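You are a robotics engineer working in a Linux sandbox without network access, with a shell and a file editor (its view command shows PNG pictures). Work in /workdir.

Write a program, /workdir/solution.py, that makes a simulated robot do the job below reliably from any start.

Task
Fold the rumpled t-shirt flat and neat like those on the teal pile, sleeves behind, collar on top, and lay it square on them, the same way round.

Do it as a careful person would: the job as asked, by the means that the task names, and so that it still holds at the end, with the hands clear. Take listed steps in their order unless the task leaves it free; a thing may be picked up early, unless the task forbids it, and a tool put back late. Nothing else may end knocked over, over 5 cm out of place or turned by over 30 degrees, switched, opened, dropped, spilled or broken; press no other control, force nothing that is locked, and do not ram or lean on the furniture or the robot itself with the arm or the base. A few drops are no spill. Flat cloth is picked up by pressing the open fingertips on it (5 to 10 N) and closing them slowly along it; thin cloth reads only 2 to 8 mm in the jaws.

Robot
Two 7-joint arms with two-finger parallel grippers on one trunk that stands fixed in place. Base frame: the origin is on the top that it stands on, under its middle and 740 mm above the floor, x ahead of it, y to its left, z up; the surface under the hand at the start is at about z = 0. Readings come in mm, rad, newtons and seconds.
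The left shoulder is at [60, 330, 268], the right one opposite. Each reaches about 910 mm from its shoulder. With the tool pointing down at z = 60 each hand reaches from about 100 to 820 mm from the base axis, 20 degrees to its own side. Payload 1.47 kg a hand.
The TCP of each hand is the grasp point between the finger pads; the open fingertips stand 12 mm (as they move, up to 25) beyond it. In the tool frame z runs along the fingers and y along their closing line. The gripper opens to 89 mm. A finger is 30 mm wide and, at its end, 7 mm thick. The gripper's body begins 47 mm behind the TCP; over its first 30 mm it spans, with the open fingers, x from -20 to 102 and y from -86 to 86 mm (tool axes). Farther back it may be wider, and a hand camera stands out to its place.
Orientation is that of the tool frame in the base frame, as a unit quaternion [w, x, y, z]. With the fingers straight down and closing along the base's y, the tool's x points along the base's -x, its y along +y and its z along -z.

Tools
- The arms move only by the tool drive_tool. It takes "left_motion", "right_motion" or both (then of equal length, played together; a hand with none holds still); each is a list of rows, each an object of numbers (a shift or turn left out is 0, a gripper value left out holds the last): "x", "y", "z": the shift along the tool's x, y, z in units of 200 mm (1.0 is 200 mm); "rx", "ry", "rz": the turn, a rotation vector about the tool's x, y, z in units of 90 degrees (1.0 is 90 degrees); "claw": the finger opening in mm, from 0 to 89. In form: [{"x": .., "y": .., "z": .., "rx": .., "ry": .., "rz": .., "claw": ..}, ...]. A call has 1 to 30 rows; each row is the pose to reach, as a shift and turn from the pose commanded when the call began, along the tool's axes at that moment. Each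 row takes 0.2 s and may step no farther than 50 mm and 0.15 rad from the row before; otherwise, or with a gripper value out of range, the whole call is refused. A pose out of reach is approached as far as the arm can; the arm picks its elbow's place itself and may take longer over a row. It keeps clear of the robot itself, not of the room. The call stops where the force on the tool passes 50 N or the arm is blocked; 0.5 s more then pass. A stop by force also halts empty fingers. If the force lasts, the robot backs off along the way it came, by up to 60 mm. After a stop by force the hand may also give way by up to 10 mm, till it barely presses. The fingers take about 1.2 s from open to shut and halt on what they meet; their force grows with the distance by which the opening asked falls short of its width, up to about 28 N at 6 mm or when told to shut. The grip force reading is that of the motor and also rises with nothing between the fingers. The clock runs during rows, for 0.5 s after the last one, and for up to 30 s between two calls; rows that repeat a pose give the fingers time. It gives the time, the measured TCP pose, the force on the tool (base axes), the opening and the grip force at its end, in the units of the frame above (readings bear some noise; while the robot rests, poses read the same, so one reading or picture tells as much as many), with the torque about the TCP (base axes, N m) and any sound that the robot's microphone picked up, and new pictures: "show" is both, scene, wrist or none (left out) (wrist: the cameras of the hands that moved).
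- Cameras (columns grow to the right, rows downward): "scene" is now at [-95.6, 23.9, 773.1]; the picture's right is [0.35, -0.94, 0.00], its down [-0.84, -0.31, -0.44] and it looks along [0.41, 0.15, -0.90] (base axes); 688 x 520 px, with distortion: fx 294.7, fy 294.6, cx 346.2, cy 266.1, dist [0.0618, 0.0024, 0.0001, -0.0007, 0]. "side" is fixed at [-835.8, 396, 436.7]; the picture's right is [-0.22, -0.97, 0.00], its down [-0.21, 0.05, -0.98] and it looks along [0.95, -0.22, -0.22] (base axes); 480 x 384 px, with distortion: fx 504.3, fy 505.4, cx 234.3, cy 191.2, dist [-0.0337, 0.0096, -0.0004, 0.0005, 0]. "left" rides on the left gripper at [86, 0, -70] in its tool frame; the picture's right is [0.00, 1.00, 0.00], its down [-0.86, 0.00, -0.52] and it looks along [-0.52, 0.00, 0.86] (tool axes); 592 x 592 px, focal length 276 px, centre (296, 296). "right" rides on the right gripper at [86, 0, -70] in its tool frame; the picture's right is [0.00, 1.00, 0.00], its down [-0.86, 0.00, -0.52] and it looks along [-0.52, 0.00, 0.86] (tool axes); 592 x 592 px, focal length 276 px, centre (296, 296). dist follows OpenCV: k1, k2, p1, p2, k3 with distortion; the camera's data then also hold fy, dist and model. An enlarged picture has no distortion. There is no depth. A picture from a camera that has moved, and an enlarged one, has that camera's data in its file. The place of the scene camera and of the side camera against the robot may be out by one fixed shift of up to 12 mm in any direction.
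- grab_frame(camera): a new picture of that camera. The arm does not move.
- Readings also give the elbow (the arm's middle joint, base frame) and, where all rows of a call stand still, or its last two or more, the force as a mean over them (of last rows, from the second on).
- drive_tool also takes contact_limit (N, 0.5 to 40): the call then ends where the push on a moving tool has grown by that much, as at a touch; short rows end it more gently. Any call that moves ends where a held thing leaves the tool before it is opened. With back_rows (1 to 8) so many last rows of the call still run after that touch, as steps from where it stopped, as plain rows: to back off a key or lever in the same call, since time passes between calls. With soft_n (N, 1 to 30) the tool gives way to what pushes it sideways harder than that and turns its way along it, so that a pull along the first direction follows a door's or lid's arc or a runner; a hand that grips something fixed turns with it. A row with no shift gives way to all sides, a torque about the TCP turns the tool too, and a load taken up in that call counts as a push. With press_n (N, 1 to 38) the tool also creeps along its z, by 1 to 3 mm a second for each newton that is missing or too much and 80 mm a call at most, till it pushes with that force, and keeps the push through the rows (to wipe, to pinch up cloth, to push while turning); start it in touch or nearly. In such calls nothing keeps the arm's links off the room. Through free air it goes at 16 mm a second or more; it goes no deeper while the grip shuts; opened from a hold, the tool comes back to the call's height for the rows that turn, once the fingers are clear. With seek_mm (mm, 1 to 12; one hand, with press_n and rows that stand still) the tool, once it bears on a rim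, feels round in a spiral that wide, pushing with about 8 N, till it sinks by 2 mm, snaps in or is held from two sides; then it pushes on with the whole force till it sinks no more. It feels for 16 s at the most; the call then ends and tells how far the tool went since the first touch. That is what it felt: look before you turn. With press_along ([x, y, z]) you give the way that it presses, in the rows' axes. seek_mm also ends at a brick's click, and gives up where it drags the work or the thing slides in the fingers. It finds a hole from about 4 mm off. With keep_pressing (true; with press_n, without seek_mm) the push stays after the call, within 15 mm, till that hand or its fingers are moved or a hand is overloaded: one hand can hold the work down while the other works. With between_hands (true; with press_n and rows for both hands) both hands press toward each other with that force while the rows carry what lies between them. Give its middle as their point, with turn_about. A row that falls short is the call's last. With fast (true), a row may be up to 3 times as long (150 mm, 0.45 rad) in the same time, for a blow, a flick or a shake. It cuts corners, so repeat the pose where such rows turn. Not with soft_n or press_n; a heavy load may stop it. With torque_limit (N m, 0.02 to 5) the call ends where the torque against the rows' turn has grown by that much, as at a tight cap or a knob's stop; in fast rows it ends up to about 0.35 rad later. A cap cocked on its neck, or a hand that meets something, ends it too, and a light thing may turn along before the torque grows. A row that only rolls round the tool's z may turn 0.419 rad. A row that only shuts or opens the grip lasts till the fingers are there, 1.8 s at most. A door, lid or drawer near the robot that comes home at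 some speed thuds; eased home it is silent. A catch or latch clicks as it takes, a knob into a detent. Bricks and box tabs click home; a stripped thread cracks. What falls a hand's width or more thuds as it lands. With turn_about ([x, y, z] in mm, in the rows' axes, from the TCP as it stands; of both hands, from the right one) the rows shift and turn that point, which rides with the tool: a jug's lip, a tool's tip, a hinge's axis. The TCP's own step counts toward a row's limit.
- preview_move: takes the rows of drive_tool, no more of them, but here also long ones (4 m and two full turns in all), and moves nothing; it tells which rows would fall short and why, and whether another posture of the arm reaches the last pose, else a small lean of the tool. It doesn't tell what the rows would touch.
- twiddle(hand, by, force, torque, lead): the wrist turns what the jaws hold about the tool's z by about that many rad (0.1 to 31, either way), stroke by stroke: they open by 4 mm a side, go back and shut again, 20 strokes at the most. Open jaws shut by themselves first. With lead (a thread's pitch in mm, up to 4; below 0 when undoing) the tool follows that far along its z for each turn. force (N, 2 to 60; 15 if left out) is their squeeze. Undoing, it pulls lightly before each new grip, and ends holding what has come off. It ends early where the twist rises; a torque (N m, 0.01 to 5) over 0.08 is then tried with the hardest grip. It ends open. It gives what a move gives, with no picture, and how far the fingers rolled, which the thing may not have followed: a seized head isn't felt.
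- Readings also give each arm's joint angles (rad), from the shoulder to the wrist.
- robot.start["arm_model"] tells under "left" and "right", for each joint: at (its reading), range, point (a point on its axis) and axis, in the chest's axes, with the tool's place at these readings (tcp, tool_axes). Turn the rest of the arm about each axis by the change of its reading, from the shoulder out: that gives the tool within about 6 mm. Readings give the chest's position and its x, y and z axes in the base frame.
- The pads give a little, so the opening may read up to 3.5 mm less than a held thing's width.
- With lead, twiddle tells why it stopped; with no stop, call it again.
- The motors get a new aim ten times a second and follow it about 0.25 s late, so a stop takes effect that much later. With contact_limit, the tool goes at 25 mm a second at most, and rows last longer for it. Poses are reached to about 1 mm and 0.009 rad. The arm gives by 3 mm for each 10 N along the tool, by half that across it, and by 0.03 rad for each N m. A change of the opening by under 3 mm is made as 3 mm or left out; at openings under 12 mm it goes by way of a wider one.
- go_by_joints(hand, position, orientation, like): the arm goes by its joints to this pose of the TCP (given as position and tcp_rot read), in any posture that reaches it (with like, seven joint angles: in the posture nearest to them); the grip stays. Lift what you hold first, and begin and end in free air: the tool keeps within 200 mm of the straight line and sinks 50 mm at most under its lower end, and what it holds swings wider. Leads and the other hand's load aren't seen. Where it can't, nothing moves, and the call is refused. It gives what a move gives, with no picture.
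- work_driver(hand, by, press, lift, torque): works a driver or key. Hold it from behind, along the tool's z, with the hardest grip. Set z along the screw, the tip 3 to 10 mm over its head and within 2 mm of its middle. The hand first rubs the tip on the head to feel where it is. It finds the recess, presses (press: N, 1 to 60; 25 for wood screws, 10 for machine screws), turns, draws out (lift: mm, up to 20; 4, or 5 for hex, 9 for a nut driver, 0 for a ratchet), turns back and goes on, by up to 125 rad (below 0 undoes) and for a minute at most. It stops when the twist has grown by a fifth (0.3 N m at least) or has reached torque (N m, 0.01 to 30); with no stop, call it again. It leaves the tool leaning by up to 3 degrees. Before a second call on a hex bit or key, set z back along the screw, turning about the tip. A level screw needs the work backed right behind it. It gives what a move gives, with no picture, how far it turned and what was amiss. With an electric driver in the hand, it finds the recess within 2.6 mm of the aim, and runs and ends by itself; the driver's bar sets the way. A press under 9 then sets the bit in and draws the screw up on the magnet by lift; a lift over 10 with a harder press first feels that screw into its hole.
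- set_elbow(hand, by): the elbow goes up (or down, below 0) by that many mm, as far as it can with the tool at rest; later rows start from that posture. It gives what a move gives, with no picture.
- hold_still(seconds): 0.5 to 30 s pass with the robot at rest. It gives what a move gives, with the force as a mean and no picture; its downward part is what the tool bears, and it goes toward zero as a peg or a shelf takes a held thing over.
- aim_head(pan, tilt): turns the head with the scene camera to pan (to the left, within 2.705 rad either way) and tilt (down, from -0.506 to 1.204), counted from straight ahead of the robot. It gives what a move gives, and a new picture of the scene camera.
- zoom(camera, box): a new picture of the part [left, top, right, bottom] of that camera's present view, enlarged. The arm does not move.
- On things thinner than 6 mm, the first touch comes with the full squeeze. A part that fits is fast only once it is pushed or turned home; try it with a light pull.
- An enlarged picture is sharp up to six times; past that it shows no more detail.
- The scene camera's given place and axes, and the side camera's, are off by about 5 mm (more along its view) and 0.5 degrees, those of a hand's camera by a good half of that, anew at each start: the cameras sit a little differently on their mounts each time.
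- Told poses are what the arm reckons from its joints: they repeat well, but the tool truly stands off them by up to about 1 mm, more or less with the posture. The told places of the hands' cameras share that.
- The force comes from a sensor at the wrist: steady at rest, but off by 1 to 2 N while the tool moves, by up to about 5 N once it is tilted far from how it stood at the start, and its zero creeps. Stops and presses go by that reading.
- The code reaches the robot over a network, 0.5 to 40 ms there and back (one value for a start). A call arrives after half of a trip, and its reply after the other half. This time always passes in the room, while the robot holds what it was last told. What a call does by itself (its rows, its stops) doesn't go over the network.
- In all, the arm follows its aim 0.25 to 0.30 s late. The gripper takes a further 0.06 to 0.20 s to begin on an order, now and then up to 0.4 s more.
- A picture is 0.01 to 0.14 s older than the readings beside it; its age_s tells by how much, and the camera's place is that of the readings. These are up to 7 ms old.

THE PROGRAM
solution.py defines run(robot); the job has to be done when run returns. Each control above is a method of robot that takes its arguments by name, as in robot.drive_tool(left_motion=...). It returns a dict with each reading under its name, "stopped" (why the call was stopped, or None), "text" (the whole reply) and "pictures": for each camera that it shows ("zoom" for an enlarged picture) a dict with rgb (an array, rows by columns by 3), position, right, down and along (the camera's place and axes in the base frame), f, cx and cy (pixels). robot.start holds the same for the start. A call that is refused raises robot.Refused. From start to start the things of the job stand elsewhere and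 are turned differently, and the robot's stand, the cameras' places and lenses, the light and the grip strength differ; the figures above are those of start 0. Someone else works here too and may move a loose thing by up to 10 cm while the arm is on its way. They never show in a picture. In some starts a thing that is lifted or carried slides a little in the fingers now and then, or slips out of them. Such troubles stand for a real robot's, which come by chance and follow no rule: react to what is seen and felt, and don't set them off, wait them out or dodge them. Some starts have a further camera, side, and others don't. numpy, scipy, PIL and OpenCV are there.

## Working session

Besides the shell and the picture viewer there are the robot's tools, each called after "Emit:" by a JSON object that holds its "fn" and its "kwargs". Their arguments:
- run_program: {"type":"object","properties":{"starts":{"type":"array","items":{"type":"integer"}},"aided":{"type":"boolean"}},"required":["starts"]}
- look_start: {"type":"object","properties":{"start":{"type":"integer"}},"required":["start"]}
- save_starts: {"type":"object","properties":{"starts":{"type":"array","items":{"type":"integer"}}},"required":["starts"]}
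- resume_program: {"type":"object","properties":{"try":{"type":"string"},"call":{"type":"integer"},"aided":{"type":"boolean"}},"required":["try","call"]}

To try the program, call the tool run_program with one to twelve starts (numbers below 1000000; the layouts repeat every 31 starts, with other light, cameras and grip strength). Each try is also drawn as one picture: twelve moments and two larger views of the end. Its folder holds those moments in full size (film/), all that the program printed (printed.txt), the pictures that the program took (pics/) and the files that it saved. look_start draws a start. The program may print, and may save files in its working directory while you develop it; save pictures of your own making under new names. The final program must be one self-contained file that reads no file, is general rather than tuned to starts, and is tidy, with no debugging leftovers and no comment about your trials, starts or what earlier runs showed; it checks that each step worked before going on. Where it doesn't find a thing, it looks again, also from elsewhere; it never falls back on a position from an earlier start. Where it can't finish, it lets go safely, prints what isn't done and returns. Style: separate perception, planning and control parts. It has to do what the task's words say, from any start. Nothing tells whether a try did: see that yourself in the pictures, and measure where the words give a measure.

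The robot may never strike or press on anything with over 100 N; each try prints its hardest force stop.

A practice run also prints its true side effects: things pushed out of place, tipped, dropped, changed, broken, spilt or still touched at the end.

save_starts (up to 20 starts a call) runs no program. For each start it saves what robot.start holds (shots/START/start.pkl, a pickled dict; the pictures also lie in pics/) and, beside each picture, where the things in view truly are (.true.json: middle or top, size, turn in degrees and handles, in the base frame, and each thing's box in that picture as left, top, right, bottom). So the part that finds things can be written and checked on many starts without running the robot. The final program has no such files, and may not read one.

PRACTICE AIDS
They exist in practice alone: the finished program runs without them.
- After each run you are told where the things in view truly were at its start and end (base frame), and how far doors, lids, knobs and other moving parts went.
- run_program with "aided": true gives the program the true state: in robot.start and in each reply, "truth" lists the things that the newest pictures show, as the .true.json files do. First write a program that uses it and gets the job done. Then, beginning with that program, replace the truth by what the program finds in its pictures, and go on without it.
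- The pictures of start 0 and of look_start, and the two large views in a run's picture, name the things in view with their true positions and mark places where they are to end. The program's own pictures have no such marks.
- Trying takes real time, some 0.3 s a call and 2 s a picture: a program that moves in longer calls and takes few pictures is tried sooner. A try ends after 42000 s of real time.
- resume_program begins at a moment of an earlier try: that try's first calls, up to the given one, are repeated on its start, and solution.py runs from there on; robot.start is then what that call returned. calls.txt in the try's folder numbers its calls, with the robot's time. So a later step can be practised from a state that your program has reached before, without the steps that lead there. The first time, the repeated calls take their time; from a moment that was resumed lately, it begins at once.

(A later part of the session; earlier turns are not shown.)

```bash
cd /workdir; cat src/d_errands.py
```

```text
# ============================================================= planning: the errands

LEVEL = (-24, 0, 24)
UPRIGHT = dict(roll=(0, 0, 0), pitch=LEVEL)
LOOK_HEIGHT = 385
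SITES_TRIED = 16

# Zigzags as (offset from the pack's middle, height of the fingertips).  Cloth that is
# lowered as fast as it is moved sideways lies down where it touches, and turns where
# the hands turn.
HALVING = [(110, 385), (100, 370), (-125, 190), (72, 12)]
STACKING = [(100, 385), (75, 360), (-108, 185), (0, 105), (100, 8)]
SIDE_PINCHES = (62, -80)    # along the pack
SIDE_LINE = 95              # across it


@dataclass
class Errand:
    """Pinch the cloth, carry it and lay it down.

    A landing is a list of stops: it starts with the cloth hanging, and its last two
    take the opened hands away.  If widest is set, the cloth is first drawn taut.
    """
    name: str
    hands: tuple
    pinch: Stop
    opening: float
    landings: callable
    widest: float = 0
    landing: list = None
    plan: Plan = None


def stop_at(frame, across, height, gap=0, **lean):
    return Stop(raised(frame.world((0, across)), height), frame.heading, gap, **lean)


def uncrossed(heading):
    """A heading from the right hand to the left, counted so that a turn never crosses the arms."""
    return 90 + wrap(heading - 90)


def pair_pinches(places):
    """The ways to pinch two places at once: (stop, index of the left hand's place)."""
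    ways = [(uncrossed(heading_of(places[i] - places[1 - i])), i) for i in (0, 1)]
    return [(Stop(raised(places.mean(0), 0), heading, norm(places[0] - places[1]), **UPRIGHT), i)
            for heading, i in sorted(ways, key=lambda way: abs(way[0] - 90)) if abs(heading - 90) < 140]


def zigzag(frame, sense, base, gap, path, least_roll):
    """A landing along a path that counts to the frame's left (sense 1) or right (-1)."""
    *turns, (end, low) = path
    trailing = tuple(sorted(-sense * roll for roll in (least_roll, 33, 45)))
    return [stop_at(frame, sense * across, base + height, gap, pitch=LEVEL) for across, height in turns] + [
        stop_at(frame, sense * end, base + low, gap, roll=trailing, pitch=LEVEL),
        stop_at(frame, sense * (end + 30), base + low + 50, gap, roll=trailing, pitch=LEVEL),
        stop_at(frame, sense * end, base + 180, max(gap, 260))]


class Planner:
    """Finds places on the table for each errand, and routes there that the arms can go."""

    def __init__(self, postures, table, pile):
        self.postures, self.pile = postures, pile
        free = table & ~hull_mask(pile_points(pile, 15))
        feet = [(arm.shoulder, 70) for arm in postures.arms.values()] + [(ball, 50) for ball in MAST[-3:]]
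        for centre, radius in feet:
            free &= norm(GRID - centre[:2]) > radius
        self.room = depth_inside(free)
        self.sides = [(hand, side) for hand in HANDS for side in (1, -1)
                      if postures.plan(self.stacking(hand, side), HANDS, postures.rest)]

    def sites(self, footprint, headings, forward=330):
        """Frames in which the footprint lies on the free table, the handiest first."""
        centres, found, tried = rectangle((200, 520), (-520, 520), 20), [], []
        for heading in headings:
            spots = centres[:, None] + Frame(vec(0, 0), heading).world(footprint)
            room = sample(self.room, spots).min(1)
            cost = (np.abs(centres - (forward, 0)) @ (0.7, 1) + 2 * abs(abs(heading) - 90)
                    - 4 * np.minimum(room, 30))
            found += [(c, Frame(centre, heading)) for c, centre in zip(cost[room > 0], centres[room > 0])]
        for _, site in sorted(found, key=lambda f: f[0]):
            if all(site.heading != t.heading or norm(site.origin - t.origin) > 45 for t in tried):
                tried.append(site)
                yield site

    def settle(self, errand):
        """The errand with the first landing that can be planned, or None."""
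        pinch, rest = errand.pinch, self.postures.rest
        above = replace(pinch, centre=pinch.centre + (0, 0, 170), gap=pinch.gap and max(pinch.gap, 240))
        pick = [above] + [replace(pinch, centre=pinch.centre + (0, 0, z)) for z in (70, 15)]
        if not self.postures.plan(pick, errand.hands, rest):
            return None
        for landing in itertools.islice(errand.landings(max(pinch.gap, 0.92 * errand.widest)), SITES_TRIED):
            hover = replace(landing[0], gap=pinch.gap)
            lift = replace(hover, centre=raised(pinch.centre, min(hover.centre[2], 330)), heading=pinch.heading)
            plan = self.postures.plan(pick + [lift, hover] + landing, errand.hands, rest)
            if plan and all(self.postures.swings(end, rest) is not None for end in (plan.first, plan.last)):
                return replace(errand, landing=landing, plan=plan)
        return None

    def resettle(self, errand, here, joints, landings):
        """The errand planned anew from a stop where the cloth is held, or None."""
        for landing in itertools.islice(landings, 2 * SITES_TRIED):
            plan = self.postures.plan([here] + landing, errand.hands, joints, errand.plan.flips)
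            if plan:
                return replace(errand, landing=landing, plan=plan)
        return None

    # ------------------------------------------------------------------- landings

    def trails(self, heading):
        """Landings that lay cloth which hangs from one hand out in a line."""
        for site in self.sites(rectangle((-230, 240), (-80, 80)), (90, -90)):
            turned = heading + (site.heading - heading + 90) % 180 - 90
            yield [Stop(raised(site.world((along, 0)), height), turned)
                   for along, height in ((-295, 545), (225, 25), (225, 80), (225, 180))]

    def spreads(self, gap, hang):
        """Landings that lay the cloth's hanging edge down first and draw the rest toward the robot."""
        def landings(depth):
            low = max(hang - 1.1 * depth, 40)
            path = [(-depth / 2, hang), (depth / 2, low), (depth / 2, 25), (depth / 2, 80), (depth / 2, 180)]
            footprint = rectangle((-235, 235), (-depth / 2 - 5, depth / 2 + 30))
            for site in self.sites(footprint, (90, 75, 105), 360):
                yield [stop_at(site, across, height, gap) for across, height in path]
        return itertools.chain(itertools.islice(landings(290), 4), itertools.islice(landings(245), 6),
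                               landings(205))

    def halvings(self, gap, sense):
        """Landings that halve the shirt where it can be taken on to the pile."""
        body, sleeves = rectangle((-170, 170), (-120, 120)), rectangle((-255, 255), (-70, 70))
        for site in itertools.islice(self.sites(np.r_[body, sleeves], (90, 75, 105, 60, 120)), 40):
            landing = zigzag(site, sense, 0, gap, HALVING, 0)
            if (self.postures.plan(landing, HANDS, self.postures.rest)
                    and self.stack(Frame(site.origin, site.heading + 90 * sense))):
                yield landing

    def stacking(self, collar_hand, side):
        """The landing on the pile for a pack held at its left (side 1) or right (-1)."""
        ahead = SIDE[collar_hand]
        frame = Frame(self.pile.world((np.mean(SIDE_PINCHES), 0)), uncrossed(self.pile.heading + 90 - 90 * ahead))
        return zigzag(frame, side * ahead, PILE_TOP, np.ptp(SIDE_PINCHES), STACKING, 15)

    # -------------------------------------------------------------------- errands

    def draw_out(self, place, heading, height=0):
        """Hang the shirt from one point and lay it out in a line."""
        for hand in sorted(HANDS, key=lambda h: SIDE[h] * (self.pile.origin[1] - 0.3 * place[1])):
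            for turn in (0, 45, -45, 90):
                pinch = Stop(raised(place, height), heading + turn, **UPRIGHT)
                errand = self.settle(Errand("draw out", (hand,), pinch, 50, lambda _, h=pinch.heading: self.trails(h)))
                if errand:
                    return errand
        return None

    def spread(self, name, places, hang, widest):
        """Hold the shirt taut by two points and lay its lower part out flat."""
        return first_of(self.settle(Errand(name, HANDS, pinch, 45, lambda gap: self.spreads(gap, hang), widest))
                        for pinch, _ in pair_pinches(places))

    def halve(self, shoulders, front_up):
        """Hold the shirt by its shoulders and lay it down front up, the lower half underneath."""
        def landings(left_place):
            return lambda gap: self.halvings(gap, -1 if (left_place == 0) == front_up else 1)
        return first_of(self.settle(Errand("halve", HANDS, pinch, 40, landings(left_place)))
                        for pinch, left_place in pair_pinches(shoulders))

    def stack(self, pack):
        """Hold the halved shirt along one side and lay it on the pile with both sides under."""
        for hand, side in self.sides:
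            pinch = Stop(raised(pack.world((np.mean(SIDE_PINCHES), side * SIDE_LINE)), 0),
                         uncrossed(pack.heading + 90 - 90 * SIDE[hand]), np.ptp(SIDE_PINCHES), **UPRIGHT)
            errand = self.settle(Errand("stack", HANDS, pinch, 45, lambda _: [self.stacking(hand, side)]))
            if errand:
                return errand
        return None


def first_of(candidates):
    return next((c for c in candidates if c is not None), None)


def plan_look(postures, place):
    """A hand and the joint angles of both arms for looking down on a place, or None."""
    for outward, hand, heading in itertools.product(
            (0, 70, 140, 210), sorted(HANDS, key=lambda h: -SIDE[h] * place[1]), (0, 45, -45, 90)):
        spot = place + outward * unit(place - postures.arms[hand].shoulder[:2])
        spot[0] = min(spot[0], 470)
        plan = postures.plan([Stop(raised(spot, LOOK_HEIGHT), heading, 0, (0, 0, 0), LEVEL)], (hand,), postures.rest)
        if plan:
            return hand, plan.first
    return None
```

```bash
cd /workdir; cat src/b_sight.py
```

```text
# ===================================================================== the garment

# A folded shirt's own frame has its origin in the middle, and the collar ahead.
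PACK_LENGTH, PACK_WIDTH = 222, 186
PILE_TOP = 42
PILE_OUTLINE = [(95, 0), (98, 28), (105, 48), (95, 59), (84, 87), (-97, 82), (-108, 68), (-110, 0)]
PILE_PRINT = vec(-35, 0)

# The open shirt's frame has its origin in the middle of the collar's edge.
NECK_OUTLINE = [(0, 0), (3, 30), (11, 52), (0, 64), (-27, 140)]
NECK_TO_PRINT = 133
BODY_WIDTH, BODY_LENGTH, SLEEVE_SPAN = 325, 412, 526
SHOULDER_SPAN = 250


# ====================================================================== perception

CELL = 2                # size of a cell in the maps of the table
MAP_CORNER = vec(-100, -900)
GRID = MAP_CORNER + CELL * np.moveaxis(np.indices((400, 900)), 0, -1)
NUDGES = np.array(list(itertools.product((0, -1, 1), (0, -1, 1), (0, -0.6, 0.6))))


def pixels(picture, points):
    """Where points of the base frame show in a picture."""
    rays = points - picture["position"]
    depth = np.maximum(rays @ picture["along"], 1)
    return np.stack([picture["f"] * (rays @ picture[axis]) / depth + picture[centre] - 0.5
                     for axis, centre in (("right", "cx"), ("down", "cy"))], -1)


def sample(layer, points):
    """The values of a map at places on the table."""
    cells = np.round((np.asarray(points) - MAP_CORNER) / CELL).astype(int)
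    return layer[tuple(np.clip(cells[..., i], 0, layer.shape[i] - 1) for i in (0, 1))]


def hull_mask(points):
    """The cells within the convex hull of the points."""
    cells = np.round((points - MAP_CORNER) / CELL).astype(np.int32)[:, ::-1].copy()
    return cv2.fillConvexPoly(np.zeros(GRID.shape[:2], np.uint8), cv2.convexHull(cells), 1) > 0


def depth_inside(mask):
    """How far each cell lies inside the mask."""
    return CELL * cv2.distanceTransform(mask.astype(np.uint8), cv2.DIST_L2, 5)


def blobs(mask, least_area):
    """The connected parts of a mask, largest first."""
    count, labels, stats, _ = cv2.connectedComponentsWithStats(mask.astype(np.uint8))
    areas = stats[:, cv2.CC_STAT_AREA]
    return [labels == i for i in sorted(range(1, count), key=lambda i: -areas[i]) if areas[i] >= least_area]


def sort_colours(rgb):
    """Masks of the cloth, the wooden top and the print on the cloth."""
    smooth = cv2.GaussianBlur(np.ascontiguousarray(rgb), (0, 0), 0.7).astype(np.float32)
    chroma = smooth / (smooth.sum(2, keepdims=True) + 12)
    r, g, b = chroma.transpose(2, 0, 1)
    teal = (np.minimum(g, 1.15 * b) - r > 0.11) & (g > 0.72 * b)
    teal = ndimage.binary_dilation(ndimage.binary_opening(teal), iterations=2, mask=g > r + 0.02)
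    wood = (r - b > 0.13) & (r - g > 0.03)
    if wood.any():
        wood &= g - b < np.median((g - b)[wood]) + 0.055
    ink = np.zeros_like(teal)
    for hole in blobs(ndimage.binary_fill_holes(teal) & ~teal, 1):
        if wood[hole].mean() < 0.5:
            ink |= hole
    return teal | ink, wood & ~ink, ink & (r > g - 0.02)


def pile_points(pile, margin):
    half = vec(PACK_LENGTH, PACK_WIDTH) / 2 + margin
    return pile.world(rectangle((-half[0], half[0]), (-half[1], half[1]), 10))


class View:
    """What pictures show on a level plane, as maps; a known pile is blanked out."""

    def __init__(self, pictures, height, pile=None):
        self.cloth, self.wood, self.ink = (np.zeros(GRID.shape[:2], bool) for _ in range(3))
        for picture in pictures:
            places = pixels(picture, raised(GRID, height)).astype(np.float32)
            cloth, wood, ink = (cv2.remap(mask.astype(np.float32), places, None, cv2.INTER_LINEAR) > 0.5
                                for mask in sort_colours(picture["rgb"]))
            if pile is not None:
                eye, foot = np.array(picture["position"]), pile_points(pile, 10)
                top = eye[:2] + (foot - eye[:2]) * (eye[2] - height) / (eye[2] - PILE_TOP)
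                cloth &= ~hull_mask(np.r_[foot, top])
            self.cloth |= cloth
            self.wood |= wood
            self.ink |= ink & cloth
        self.cloth &= ~self.wood

    def prints(self):
        """The middles of the prints in view."""
        return [GRID[blob].mean(0) for blob in blobs(self.ink, 900 / CELL ** 2)]

    def bare(self, points):
        """Whether the wood shows at places that ought to be covered."""
        return len(points) > 0 and sample(self.wood, points).mean() > 0.04


class Outline:
    """The edge of cloth regions, as far as it stands against the wood."""

    def __init__(self, regions, wood):
        points, normals, bearings = [], [], []
        for region in regions:
            contour = max(cv2.findContours(region.astype(np.uint8), cv2.RETR_EXTERNAL,
                                           cv2.CHAIN_APPROX_NONE)[0], key=len)
            edge = ndimage.gaussian_filter1d(MAP_CORNER + CELL * contour[:, 0, ::-1], 1, 0, mode="wrap")
            near, far = (unit(np.roll(edge, k, 0) - np.roll(edge, -k, 0)) @ [[0, 1], [-1, 0]] for k in (3, 22))
            outward = 1 if sample(region, edge + 5 * near).mean() < 0.5 else -1
            points.append(edge + outward * near * CELL / 2)
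            normals.append(outward * near)
            bearings.append(heading_of(outward * far))
        self.points, self.normals, self.bearings = map(np.concatenate, (points, normals, bearings))
        self.seen = sample(depth_inside(~wood), self.points) < 14

    def seeds(self):
        """Frames all along the edge, heading outward."""
        return np.c_[self.points, self.bearings][::2]

    def fit(self, half_shape, seeds):
        """The frame in which a symmetric shape lies best on the edge, and its misfit."""
        corners = np.array(half_shape, float)
        sides = [(np.linspace(a, b, int(norm(b - a) / 7) + 2)[1:], unit(b - a) @ [[0, -1], [1, 0]])
                 for a, b in zip(corners, corners[1:])]
        shape = np.concatenate([np.c_[run, np.tile(normal, (len(run), 1))] for run, normal in sides])
        shape = np.r_[shape, shape * (1, -1, 1, -1)]
        spots, normals = shape[:, 0] + 1j * shape[:, 1], shape[:, 2] + 1j * shape[:, 3]
        tree = cKDTree(np.c_[self.points, 10 * self.normals])

        def misfit(poses):
            turn = np.exp(1j * np.radians(poses[..., 2:]))
            at, facing = poses[..., :1] + 1j * poses[..., 1:2] + turn * spots, 10 * turn * normals
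            apart = tree.query(np.stack([at.real, at.imag, facing.real, facing.imag], -1),
                               distance_upper_bound=20)[0]
            return np.minimum(apart, 20).mean(-1)

        poses = seeds[np.argsort(misfit(seeds))[:10]]
        for step in (6, 6, 4, 4, 2, 2, 1, 1, 0.5):
            tries = poses[:, None] + step * NUDGES
            poses = tries[np.arange(len(poses)), misfit(tries).argmin(1)]
        best = poses[misfit(poses).argmin()]
        return Frame(best[:2], wrap(best[2])), misfit(best)

    def nearest(self, place):
        return self.points[norm(self.points - place).argmin()]


def find_table(view):
    """The cells of the wooden top."""
    parts = blobs(ndimage.binary_opening(view.wood, iterations=4), 1)
    return hull_mask(GRID[parts[0]]) if parts else None


def find_pile(pictures, height=PILE_TOP - 5):
    """The frame of the pile's top shirt, told by its print and its outline, or None."""
    view = View(pictures, height)
    regions, found = blobs(view.cloth, 8000 / CELL ** 2), []
    for middle in view.prints() if regions else []:
        seeds = np.array([(*(middle - PILE_PRINT[0] * toward(h)), h) for h in range(0, 360, 6)])
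        frame, misfit = Outline(regions, view.wood).fit(PILE_OUTLINE, seeds)
        if misfit < 11 and norm(frame.local(middle) - PILE_PRINT) < 20:
            found.append((misfit, frame))
    return min(found, key=lambda f: f[0])[1] if found else None


class Shirt:
    """The loose shirt as it lies on the table."""

    def __init__(self, view, region):
        self.view, self.region, self.cells = view, region, GRID[region]
        self.outline = Outline([region], view.wood)
        self.middle = (self.cells.min(0) + self.cells.max(0)) / 2
        self.core = GRID[depth_inside(region) > 20]

    @classmethod
    def find(cls, pictures, table, pile):
        view = View(pictures, 4, pile)
        regions = [r for r in blobs(view.cloth, 4000 / CELL ** 2) if table[r].mean() > 0.3]
        return cls(view, regions[0]) if regions else None

    def inward(self, point, depth):
        """A place so far inside the edge point, and the heading in which that sticks out."""
        out = unit(point - self.cells[norm(self.cells - point) < 45].mean(0))
        return point - depth * out, heading_of(out)

    def tips(self):
        """The parts that stick out, the most pointed first."""
        edge = self.outline.points[self.outline.seen]
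        bulk = cKDTree(self.cells[::4]).query_ball_point(edge, 45, return_length=True)
        scores, tips = bulk * 4 * CELL ** 2 / 20 - norm(edge - self.cells.mean(0)), []
        for point in edge[np.argsort(scores)]:
            if all(norm(point - other) > 70 for other in tips):
                tips.append(point)
        return tips[:6]

    def ends(self):
        """The two places on the edge that lie farthest apart."""
        edge = self.outline.points[::2]
        apart = norm(edge[:, None] - edge)
        return edge[list(np.unravel_index(apart.argmax(), apart.shape))]

    def neck(self):
        """The frame at the collar, and its misfit."""
        return self.outline.fit(NECK_OUTLINE, self.outline.seeds())

    def shoulders(self, neck):
        """Where to pinch the shoulders: to the left of the collar, and to the right."""
        ahead = np.interp(SHOULDER_SPAN / 2, *np.array(NECK_OUTLINE).T[::-1])
        edges = [self.outline.nearest(neck.world((ahead, side * SHOULDER_SPAN / 2))) for side in (1, -1)]
        return np.array(edges) - 14 * toward(neck.heading)

    def front_up(self, neck, within=50):
        return any(norm(neck.local(middle) + (NECK_TO_PRINT, 0)) < within for middle in self.view.prints())

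    def hem(self):
        """Where to pinch the two corners of the hem, and the misfit of its shape."""
        fits = [(*self.outline.fit([(0, 0), (0, half), (-70, half)], self.outline.seeds()), half)
                for half in BODY_WIDTH / 2 * vec(0.86, 0.93, 1)]
        frame, misfit, half = min(fits, key=lambda f: f[1])
        edge, places = frame.local(self.outline.points), []
        for side in (1, -1):
            off = norm(edge - (0, side * half))
            near = edge[off < max(45, off.min() + 1)]
            places.append(frame.world(near[(near @ (1, side)).argmax()] - (15, side * 21)))
        return np.array(places), misfit

    def halved(self, neck):
        """The frame of the pack if the shirt lies front up and neatly halved, else None."""
        edge = neck.local(self.outline.points)
        fold = edge[(np.abs(edge[:, 1]) < 130) & (edge[:, 0] < -100)]
        if not self.front_up(neck, 20) or len(fold) < 50:
            return None
        slope, back = np.polyfit(fold[:, 1], fold[:, 0], 1)
        length = NECK_OUTLINE[2][0] - back
        rough = np.percentile(np.abs(fold[:, 0] - back - slope * fold[:, 1]), 95)
        if abs(length - PACK_LENGTH) > 16 or abs(slope) > 0.09 or rough > 9:
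            return None
        return Frame(neck.world((back + length / 2, 0)), neck.heading)


def stack_faults(pictures, pile):
    """What is wrong with the shirt that lies on the pile, in words."""
    view = View(pictures, PILE_TOP + 10)
    regions = [r for r in blobs(view.cloth, 8000 / CELL ** 2) if sample(r, pile.origin)]
    if not regions:
        return ["it is not to be seen"]
    faults = []
    if (np.abs(pile.local(GRID[regions[0]])).max(0) > vec(PACK_LENGTH, PACK_WIDTH) / 2 + 18).any():
        faults.append("it sticks out over the pile")
    if not any(norm(pile.local(middle) - PILE_PRINT) < 20 for middle in view.prints()):
        faults.append("its front is not on top in the middle")
    return faults
```

```bash
cd /workdir; cat src/e_control.py dev/overlay.py
```

```text
# ========================================================================= control

HOLDING = 0.8       # least opening with cloth in the jaws
STRETCH = 0.9       # newtons for each mm by which taut cloth is stretched


class Mishap(Exception):
    """A step did not go as planned; the next look decides how to go on."""


class Unfinished(Exception):
    """The job can't be completed."""


class Body:
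    """Moves the robot and keeps its latest readings."""

    def __init__(self, robot, postures):
        self.robot, self.postures, self.now = robot, postures, dict(robot.start)

    def call(self, tool, **arguments):
        try:
            reply = getattr(self.robot, tool)(**arguments)
        except self.robot.Refused as refusal:
            raise Mishap(f"{tool} was refused: {refusal}") from refusal
        self.now.update(reply)
        return reply

    def joints(self):
        return {h: np.array(self.now[h + "_joint angles"]) for h in HANDS}

    def pose(self, hand):
        turn = Rotation.from_quat(np.roll(self.now[hand + "_tcp_rot"], -1))
        return np.array(self.now[hand + "_position"]), turn.as_matrix()

    def tip(self, hand):
        tcp, tool = self.pose(hand)
        return tcp + FINGERTIP * tool[:, 2]

    def holds(self, hand):
        return HOLDING < self.now[hand + "_opening"] < 20

    def picture(self, hand):
        return self.call("grab_frame", camera=hand)["pictures"][hand]

    def row(self, hand, pose, claw):
        tcp, tool = self.pose(hand)
        shift = tool.T @ (pose[0] - tcp) / 200
        turn = Rotation.from_matrix(tool.T @ pose[1]).as_rotvec() / (np.pi / 2)
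        row = dict(zip(("x", "y", "z", "rx", "ry", "rz"), np.r_[shift, turn].tolist()))
        return row if claw is None else {**row, "claw": claw}

    def drive(self, goals, stride=47, claw=None, **options):
        """Move through the poses; returns why the robot stopped early, if it did."""
        starts = [{h: self.pose(h) for h in goals[0]}] + goals
        rows = [row for a, b in zip(starts, goals) for row in rows_between(a, b, stride)]
        for i in range(0, len(rows), 30):
            motions = {h + "_motion": [self.row(h, row[h], claw) for row in rows[i:i + 30]] for h in goals[0]}
            stopped = self.call("drive_tool", **motions, **options)["stopped"]
            if stopped:
                return stopped
        return None

    def follow(self, goals, stride=47, claw=None):
        """Move through the poses with the elbows kept up, and make sure of arriving."""
        raises = [sagged for _, sagged in self.postures.foresee(goals, self.joints())]
        count = next((k + 1 for k, sagged in enumerate(raises) if sagged), len(goals))
        stopped = self.drive(goals[:count], stride, claw)
        if stopped or any(norm(self.pose(h)[0] - tcp) > 15 for h, (tcp, _) in goals[count - 1].items()):
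            raise Mishap(stopped or "an arm fell short")
        for hand in goals[0]:
            if self.postures.arms[hand].elbow_sag(self.joints()[hand]) > 0.8 * MOST_SAG:
                self.call("set_elbow", hand=hand, by=150)
        if goals[count:]:
            self.follow(goals[count:], stride, claw)

    def shifted(self, shifts):
        return [{h: (self.pose(h)[0] + shift, self.pose(h)[1]) for h, shift in shifts.items()}]

    def grip(self, hands, openings, **options):
        self.call("drive_tool", **{h + "_motion": [{"claw": float(w)} for w in openings] for h in hands}, **options)

    def assume(self, joints):
        """Take both empty hands to these postures."""
        swings = self.postures.swings(self.joints(), joints)
        if swings is None:
            raise Mishap("the arms have no clear way")
        for hand, q in swings:
            tcp, tool = (a[0] for a in self.postures.arms[hand].forward(q[None])[:2])
            stopped = self.call("go_by_joints", hand=hand, position=tcp.tolist(), like=q.tolist(),
                                orientation=np.roll(Rotation.from_matrix(tool).as_quat(), 1).tolist())["stopped"]
            if stopped:
                raise Mishap(stopped)

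    def pinch(self, hands, opening):
        """Press the fingertips on the cloth and close them slowly along it."""
        self.grip(hands, [opening] * 7 + list(opening * vec(0.75, 0.5, 0.25, 0)), press_n=7)
        self.check_hold(hands)

    def check_hold(self, hands):
        if not all(self.holds(h) for h in hands):
            raise Mishap("a hand has no cloth")

    def tauten(self, widest):
        """Move the hands apart till the cloth pulls, then ease it; returns their gap."""
        line = self.tip("left") - self.tip("right")
        if widest > norm(line):
            self.drive(self.shifted({h: SIDE[h] * unit(line) * (widest - norm(line)) / 2 for h in HANDS}),
                       4.5, contact_limit=3)
        pull = np.mean([-SIDE[h] * unit(line) @ self.now[h + "_contact_force"] for h in HANDS])
        if pull > 1.5:
            self.follow(self.shifted({h: -SIDE[h] * unit(line) * (pull / STRETCH + 4) / 2 for h in HANDS}))
        return norm(self.tip("left") - self.tip("right"))

    def let_go(self):
        """Open the hands that are shut, low over the table if they can get there, and raise them."""
        hands = [h for h in HANDS if self.now[h + "_opening"] < 20]
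        for height in (100, 200):
            down = self.shifted({h: vec(0, 0, min(height - self.tip(h)[2], 0)) for h in hands})
            if any(self.holds(h) for h in hands) and self.postures.track(down, self.joints())[0]:
                self.drive(down)
                break
        if hands:
            self.grip(hands, [50])
        up = {h: vec(0, 0, 170 - self.tip(h)[2]) for h in HANDS if self.tip(h)[2] < 160}
        if up:
            self.drive(self.shifted(up))


# ========================================================================= the job

ROUNDS = 24
NECK_MISFIT, HEM_MISFIT = 5.5, 6.5


class Job:
    """Looks, chooses the errand that brings the shirt nearest to done, and runs it."""

    def __init__(self, robot):
        self.postures = Postures(robot.start)
        self.body = Body(robot, self.postures)
        self.table = self.planner = self.place = None
        self.last, self.tries = None, 0

    def look(self, place):
        """A picture from above a place."""
        found = plan_look(self.postures, np.array(place[:2], float))
        if found is None:
            raise Mishap("there is no pose to look from")
        hand, joints = found
        self.body.assume(joints)
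        if self.body.now[hand + "_opening"] < 80:
            self.body.grip([hand], [89])
        return self.body.picture(hand)

    def sweep(self):
        """Pictures of the table from more and more places."""
        for place in ((340, 330), (340, -330)):
            yield self.look(place)
        for place in ((300, 0), (260, 560), (260, -560), (450, 200), (450, -200)):
            if self.table is None or sample(self.table, place):
                yield self.look(place)

    def survey(self):
        """Find the table and the pile."""
        pictures = []
        for picture in self.sweep():
            pictures.append(picture)
            if len(pictures) > 1:
                self.table = find_table(View(pictures, 0))
                pile = first_of(find_pile([p]) for p in pictures[::-1])
                if pile and self.table is not None and self.measure_pile(pile.origin):
                    return
        raise Unfinished("the pile was not found")

    def measure_pile(self, place):
        """Take the pile's place from straight above; returns whether it was found."""
        pile = find_pile([self.look(place)])
        if pile and norm(pile.origin - place) > 40:
            pile = find_pile([self.look(pile.origin)])
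        if pile:
            self.planner = Planner(self.postures, self.table, pile)
        return pile is not None

    def find_shirt(self):
        """The loose shirt seen from above, or None if it is not on the table."""
        def spot(pictures):
            if View(pictures, PILE_TOP - 5).bare(pile_points(self.planner.pile, -25)):
                self.survey()
            return Shirt.find(pictures, self.table, self.planner.pile)

        first = [] if self.place is None else [self.look(self.place)]
        for picture in itertools.chain(first, self.sweep()):
            shirt, pictures = spot([picture]), [picture]
            if shirt and norm(shirt.middle - picture["position"][:2]) > 150:
                pictures = [self.look(shirt.middle)]
                shirt = spot(pictures)
            if shirt and shirt.outline.seen.mean() < 0.9:
                shirt = spot(pictures + [self.look(shirt.outline.points[~shirt.outline.seen].mean(0))])
            if shirt:
                return shirt
        return None

    def options(self, shirt):
        """The errands that would help, best first; None for those that can't be planned."""
        if shirt is None:
            pile = self.planner.pile
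            yield self.planner.draw_out(pile.world((55, 50)), pile.heading, PILE_TOP + 15)
            return
        neck, misfit = shirt.neck()
        if misfit < NECK_MISFIT:
            pack = shirt.halved(neck)
            if pack and self.measure_pile(self.planner.pile.origin):
                yield self.planner.stack(pack)
            yield self.planner.halve(shirt.shoulders(neck), shirt.front_up(neck))
        corners, misfit = shirt.hem()
        if misfit < HEM_MISFIT and self.last != "turn over":
            yield self.planner.spread("turn over", corners, BODY_LENGTH + 5, BODY_WIDTH - 30)
        ends = np.array([shirt.inward(end, 18)[0] for end in shirt.ends()])
        if self.last == "draw out" and norm(ends[0] - ends[1]) > 270:
            yield self.planner.spread("spread", ends, 325, SLEEVE_SPAN)
        tips = shirt.tips()
        for k in range(len(tips)):
            yield self.planner.draw_out(*shirt.inward(tips[(k + self.tries % 2) % len(tips)], 18))

    def carry_out(self, errand, shirt):
        body, hands = self.body, errand.hands
        above, near, down, lift, hover = errand.plan.legs[:5]
        body.assume(errand.plan.first)
        if shirt and View([body.picture(h) for h in hands], 4).bare(shirt.core):
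            raise Mishap("the shirt has been moved")
        body.follow(above + near + down, 40, errand.opening)
        body.pinch(hands, errand.opening)
        body.follow(lift + hover)
        body.check_hold(hands)
        if errand.widest:
            gap = body.tauten(errand.widest)
            body.check_hold(hands)
            errand = self.planner.resettle(errand, replace(errand.landing[0], gap=gap), body.joints(),
                                           errand.landings(gap))
            if errand is None:
                raise Mishap("there is no way to lay the shirt down")
        self.place = np.mean([stop.centre[:2] for stop in errand.landing[:3]], 0)
        *lay, withdraw, rise = errand.plan.legs[-len(errand.landing):]
        for leg in lay:
            body.follow(leg, 28 if errand.name in ("halve", "stack") else 40)
            body.check_hold(hands)
        body.grip(hands, [28 if errand.name == "stack" else 40])
        body.follow(withdraw + rise, 30)

    def advance(self):
        """Do one errand; returns whether the job is done after it."""
        if self.planner is None:
            self.survey()
        shirt = self.find_shirt()
        errand = first_of(self.options(shirt))
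        if errand is None:
            raise Unfinished("no way was found to take hold of the shirt")
        self.tries += self.last in ("spread", "turn over") and errand.name == "draw out"
        self.last = None
        self.carry_out(errand, shirt)
        self.last = errand.name
        if errand.name != "stack":
            return False
        faults = stack_faults([self.look(self.planner.pile.origin)], self.planner.pile)
        if faults:
            print("The shirt has to be folded again:", " and ".join(faults))
        return not faults

    def finish(self):
        for _ in range(ROUNDS):
            try:
                if self.advance():
                    return
            except Mishap as mishap:
                print("Trying again:", mishap)
                self.body.let_go()
        raise Unfinished("the shirt would not come out neat")


def run(robot):
    job = Job(robot)
    try:
        job.finish()
        print("The shirt lies folded on the pile.")
    except (Unfinished, Mishap) as reason:
        print("The shirt is not folded on the pile:", reason)


# ---- development overlay
import os, pickle, time
DEV = dict(t0=time.time(), n=0, truth=None, hook=None, cheat=False)
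try:
    START = int(os.path.basename(os.getcwd()).split('start')[1].split('_')[0])
except Exception:
    START = -1
_print = print
def print(*a):
    _print(f"[{DEV.get('t', 0):.0f}s/{time.time() - DEV['t0']:.0f}]", *a, flush=True)
    if START >= 0:
        with open('log.txt', 'a') as f: _print(f"[{DEV.get('t', 0):.0f}s/{time.time() - DEV['t0']:.0f}]", *a, file=f)
def keep(tag, pic, **more):
    DEV['n'] += 1
    if START >= 0 or DEV.get('dir'):
        name = f"{DEV.get('dir', '.')}/{DEV['n']:03d}_{tag.replace(' ', '')}"
        cv2.imwrite(name + '.png', pic['rgb'][..., ::-1])
        pickle.dump(dict(pic={k: v for k, v in pic.items() if k != 'rgb'}, truth=DEV['truth'], **more), open(name + '.pkl', 'wb'))
_call = Body.call
def call(self, tool, **k):
    r = _call(self, tool, **k); DEV['t'] = r.get('t', DEV.get('t', 0))
    if r.get('truth'): DEV['truth'] = r['truth']
    if r.get('stopped'): print('   stopped:', r['stopped'])
    for line in r.get('text', '').split('\n'):
        if any(w in line for w in ('reach', 'sound', 'slid', 'thud')): print('   !', line[:200])
    return r
Body.call = call
def state(b, tag):
    print('  ', tag, *[f"{h[0]}: {b.tip(h).round()} o={b.now[h + '_opening']} F={b.now[h + '_contact_force']}" for h in HANDS])
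def true_shirt():
    return next((t for t in DEV['truth'] or [] if t['name'] == 'teal t-shirt'), None)
def scene(job, tag, at):
    b = job.body
    if DEV['hook']: return DEV['hook'](tag)
    d = np.array(at, float) - (-100, 0, 780); pan, tilt = np.arctan2(d[1], d[0] + 60), min(1.2, np.arctan2(-d[2], norm(d[:2])))
    if abs(pan - b.now['head pan, tilt'][0]) + abs(tilt - b.now['head pan, tilt'][1]) > 0.35: b.call('aim_head', pan=float(pan), tilt=float(tilt))
    b.call('grab_frame', camera='scene')
    keep(tag + '_scene', b.call('zoom', camera='scene', box=[140, 105, 548, 415])['pictures']['zoom'])
    t = true_shirt()
    if t: print('      truth', {k: t[k] for k in ('own_corners', 'neck', 'top_z')})
_look = Job.look
def look(self, place):
    p = _look(self, place); pile = self.planner and self.planner.pile
    keep('look', p, pile=pile and (pile.origin, pile.heading)); return p
Job.look = look
_mp = Job.measure_pile
def measure_pile(self, place):
    r = _mp(self, place)
    print('pile', r and (self.planner.pile.origin.round(1), round(self.planner.pile.heading, 1), self.planner.sides), [(t['centre'], t['yaw'] + 90) for t in DEV['truth'] or [] if t['name'].startswith('folded')])
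    return r
Job.measure_pile = measure_pile
_options = Job.options
def options(self, shirt):
    if shirt:
        n, m = shirt.neck(); c, hm = shirt.hem(); e = shirt.ends(); t = true_shirt()
        print(f"shirt at {shirt.middle.round()} area {len(shirt.cells) * 4 / 100:.0f} seen {shirt.outline.seen.mean():.2f} len {norm(e[0] - e[1]):.0f} neck {n.origin.round()} {n.heading:.0f} fit {m:.1f} up {shirt.front_up(n)} prints {[n.local(p).round().tolist() for p in shirt.view.prints()]} hem {c.round().tolist()} fit {hm:.1f}")
        if t: print('      truth', {k: t[k] for k in ('own_corners', 'neck', 'top_z')})
        if t and DEV['cheat']:
            global NECK_MISFIT, HEM_MISFIT
            C = np.array(t['own_corners'])[:2, :2]; N = np.array(t['neck'][:2]); o = shirt.outline; seeds = o.seeds(); NECK_MISFIT = HEM_MISFIT = 0
            near = seeds[norm(seeds[:, :2] - N) < 20]
            if len(near):
                n2, m2 = o.fit(NECK_OUTLINE, near); print(f'      cheat neck {n2.origin.round()} {n2.heading:.0f} fit {m2:.1f}')
                if norm(n2.origin - N) < 25 and sample(shirt.region, n2.world(rectangle((-130, -50), (-100, 100)))).mean() > .95:
                    shirt.neck = lambda: (n2, m2); NECK_MISFIT = 7.5
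            if norm(C[0] - C[1]) > 250 and all(norm(o.nearest(p) - p) < 14 for p in (C[0], C[1], C.mean(0))):
                all_seeds = o.seeds; o.seeds = lambda: seeds[norm(seeds[:, :2] - C.mean(0)) < 40]; c, hm = shirt.hem(); o.seeds = all_seeds
                print('      cheat hem', c.round().tolist(), round(hm, 1))
                if min(norm(c - C).max(), norm(c[::-1] - C).max()) < 55: shirt.hem = lambda: (c, hm); HEM_MISFIT = 11
    for e in _options(self, shirt):
        if e is None: print('   an option has no plan')
        yield e
Job.options = options
_co = Job.carry_out
def carry_out(self, e, shirt):
    print('ERRAND', e.name, e.hands, 'pinch', e.pinch.centre.round(), round(e.pinch.heading), round(e.pinch.gap), 'landing', e.landing[0].centre.round(), e.landing[-3].centre.round(), round(e.landing[0].heading), e.plan.flips)
    DEV.update(job=self, errand=e, legs=0)
    _co(self, e, shirt)
Job.carry_out = carry_out
_pinch = Body.pinch
def pinch(self, hands, opening):
    try: _pinch(self, hands, opening)
    finally:
        state(self, 'pinched'); DEV['legs'] = 1
        if DEV['hook']: DEV['hook']('pinched')
        elif DEV['errand'].name in ('halve', 'stack'):
            for h in hands: keep('pinched_' + h, self.picture(h))
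Body.pinch = pinch
_ch = Body.check_hold
def check_hold(self, hands):
    if DEV['legs']:
        DEV['legs'] += 1; e = DEV['errand']; state(self, 'held')
        if DEV['hook'] or e.name in ('halve', 'stack') or DEV['legs'] == (3 if e.widest else 2):
            scene(DEV['job'], e.name, raised(e.landing[0].centre, 170))
            if e.name == 'stack' and not DEV['hook']: keep('held', self.picture(hands[0]))
    _ch(self, hands)
Body.check_hold = check_hold
_sf = stack_faults
def stack_faults(pictures, pile):
    r = _sf(pictures, pile); t = true_shirt(); print('STACKED', r, t)
    if t: print('   local corners', pile.local(np.array(t.get('corners', [[0, 0]]))).round().tolist(), 'neck', pile.local(np.array(t['neck'])).round())
    return r
```

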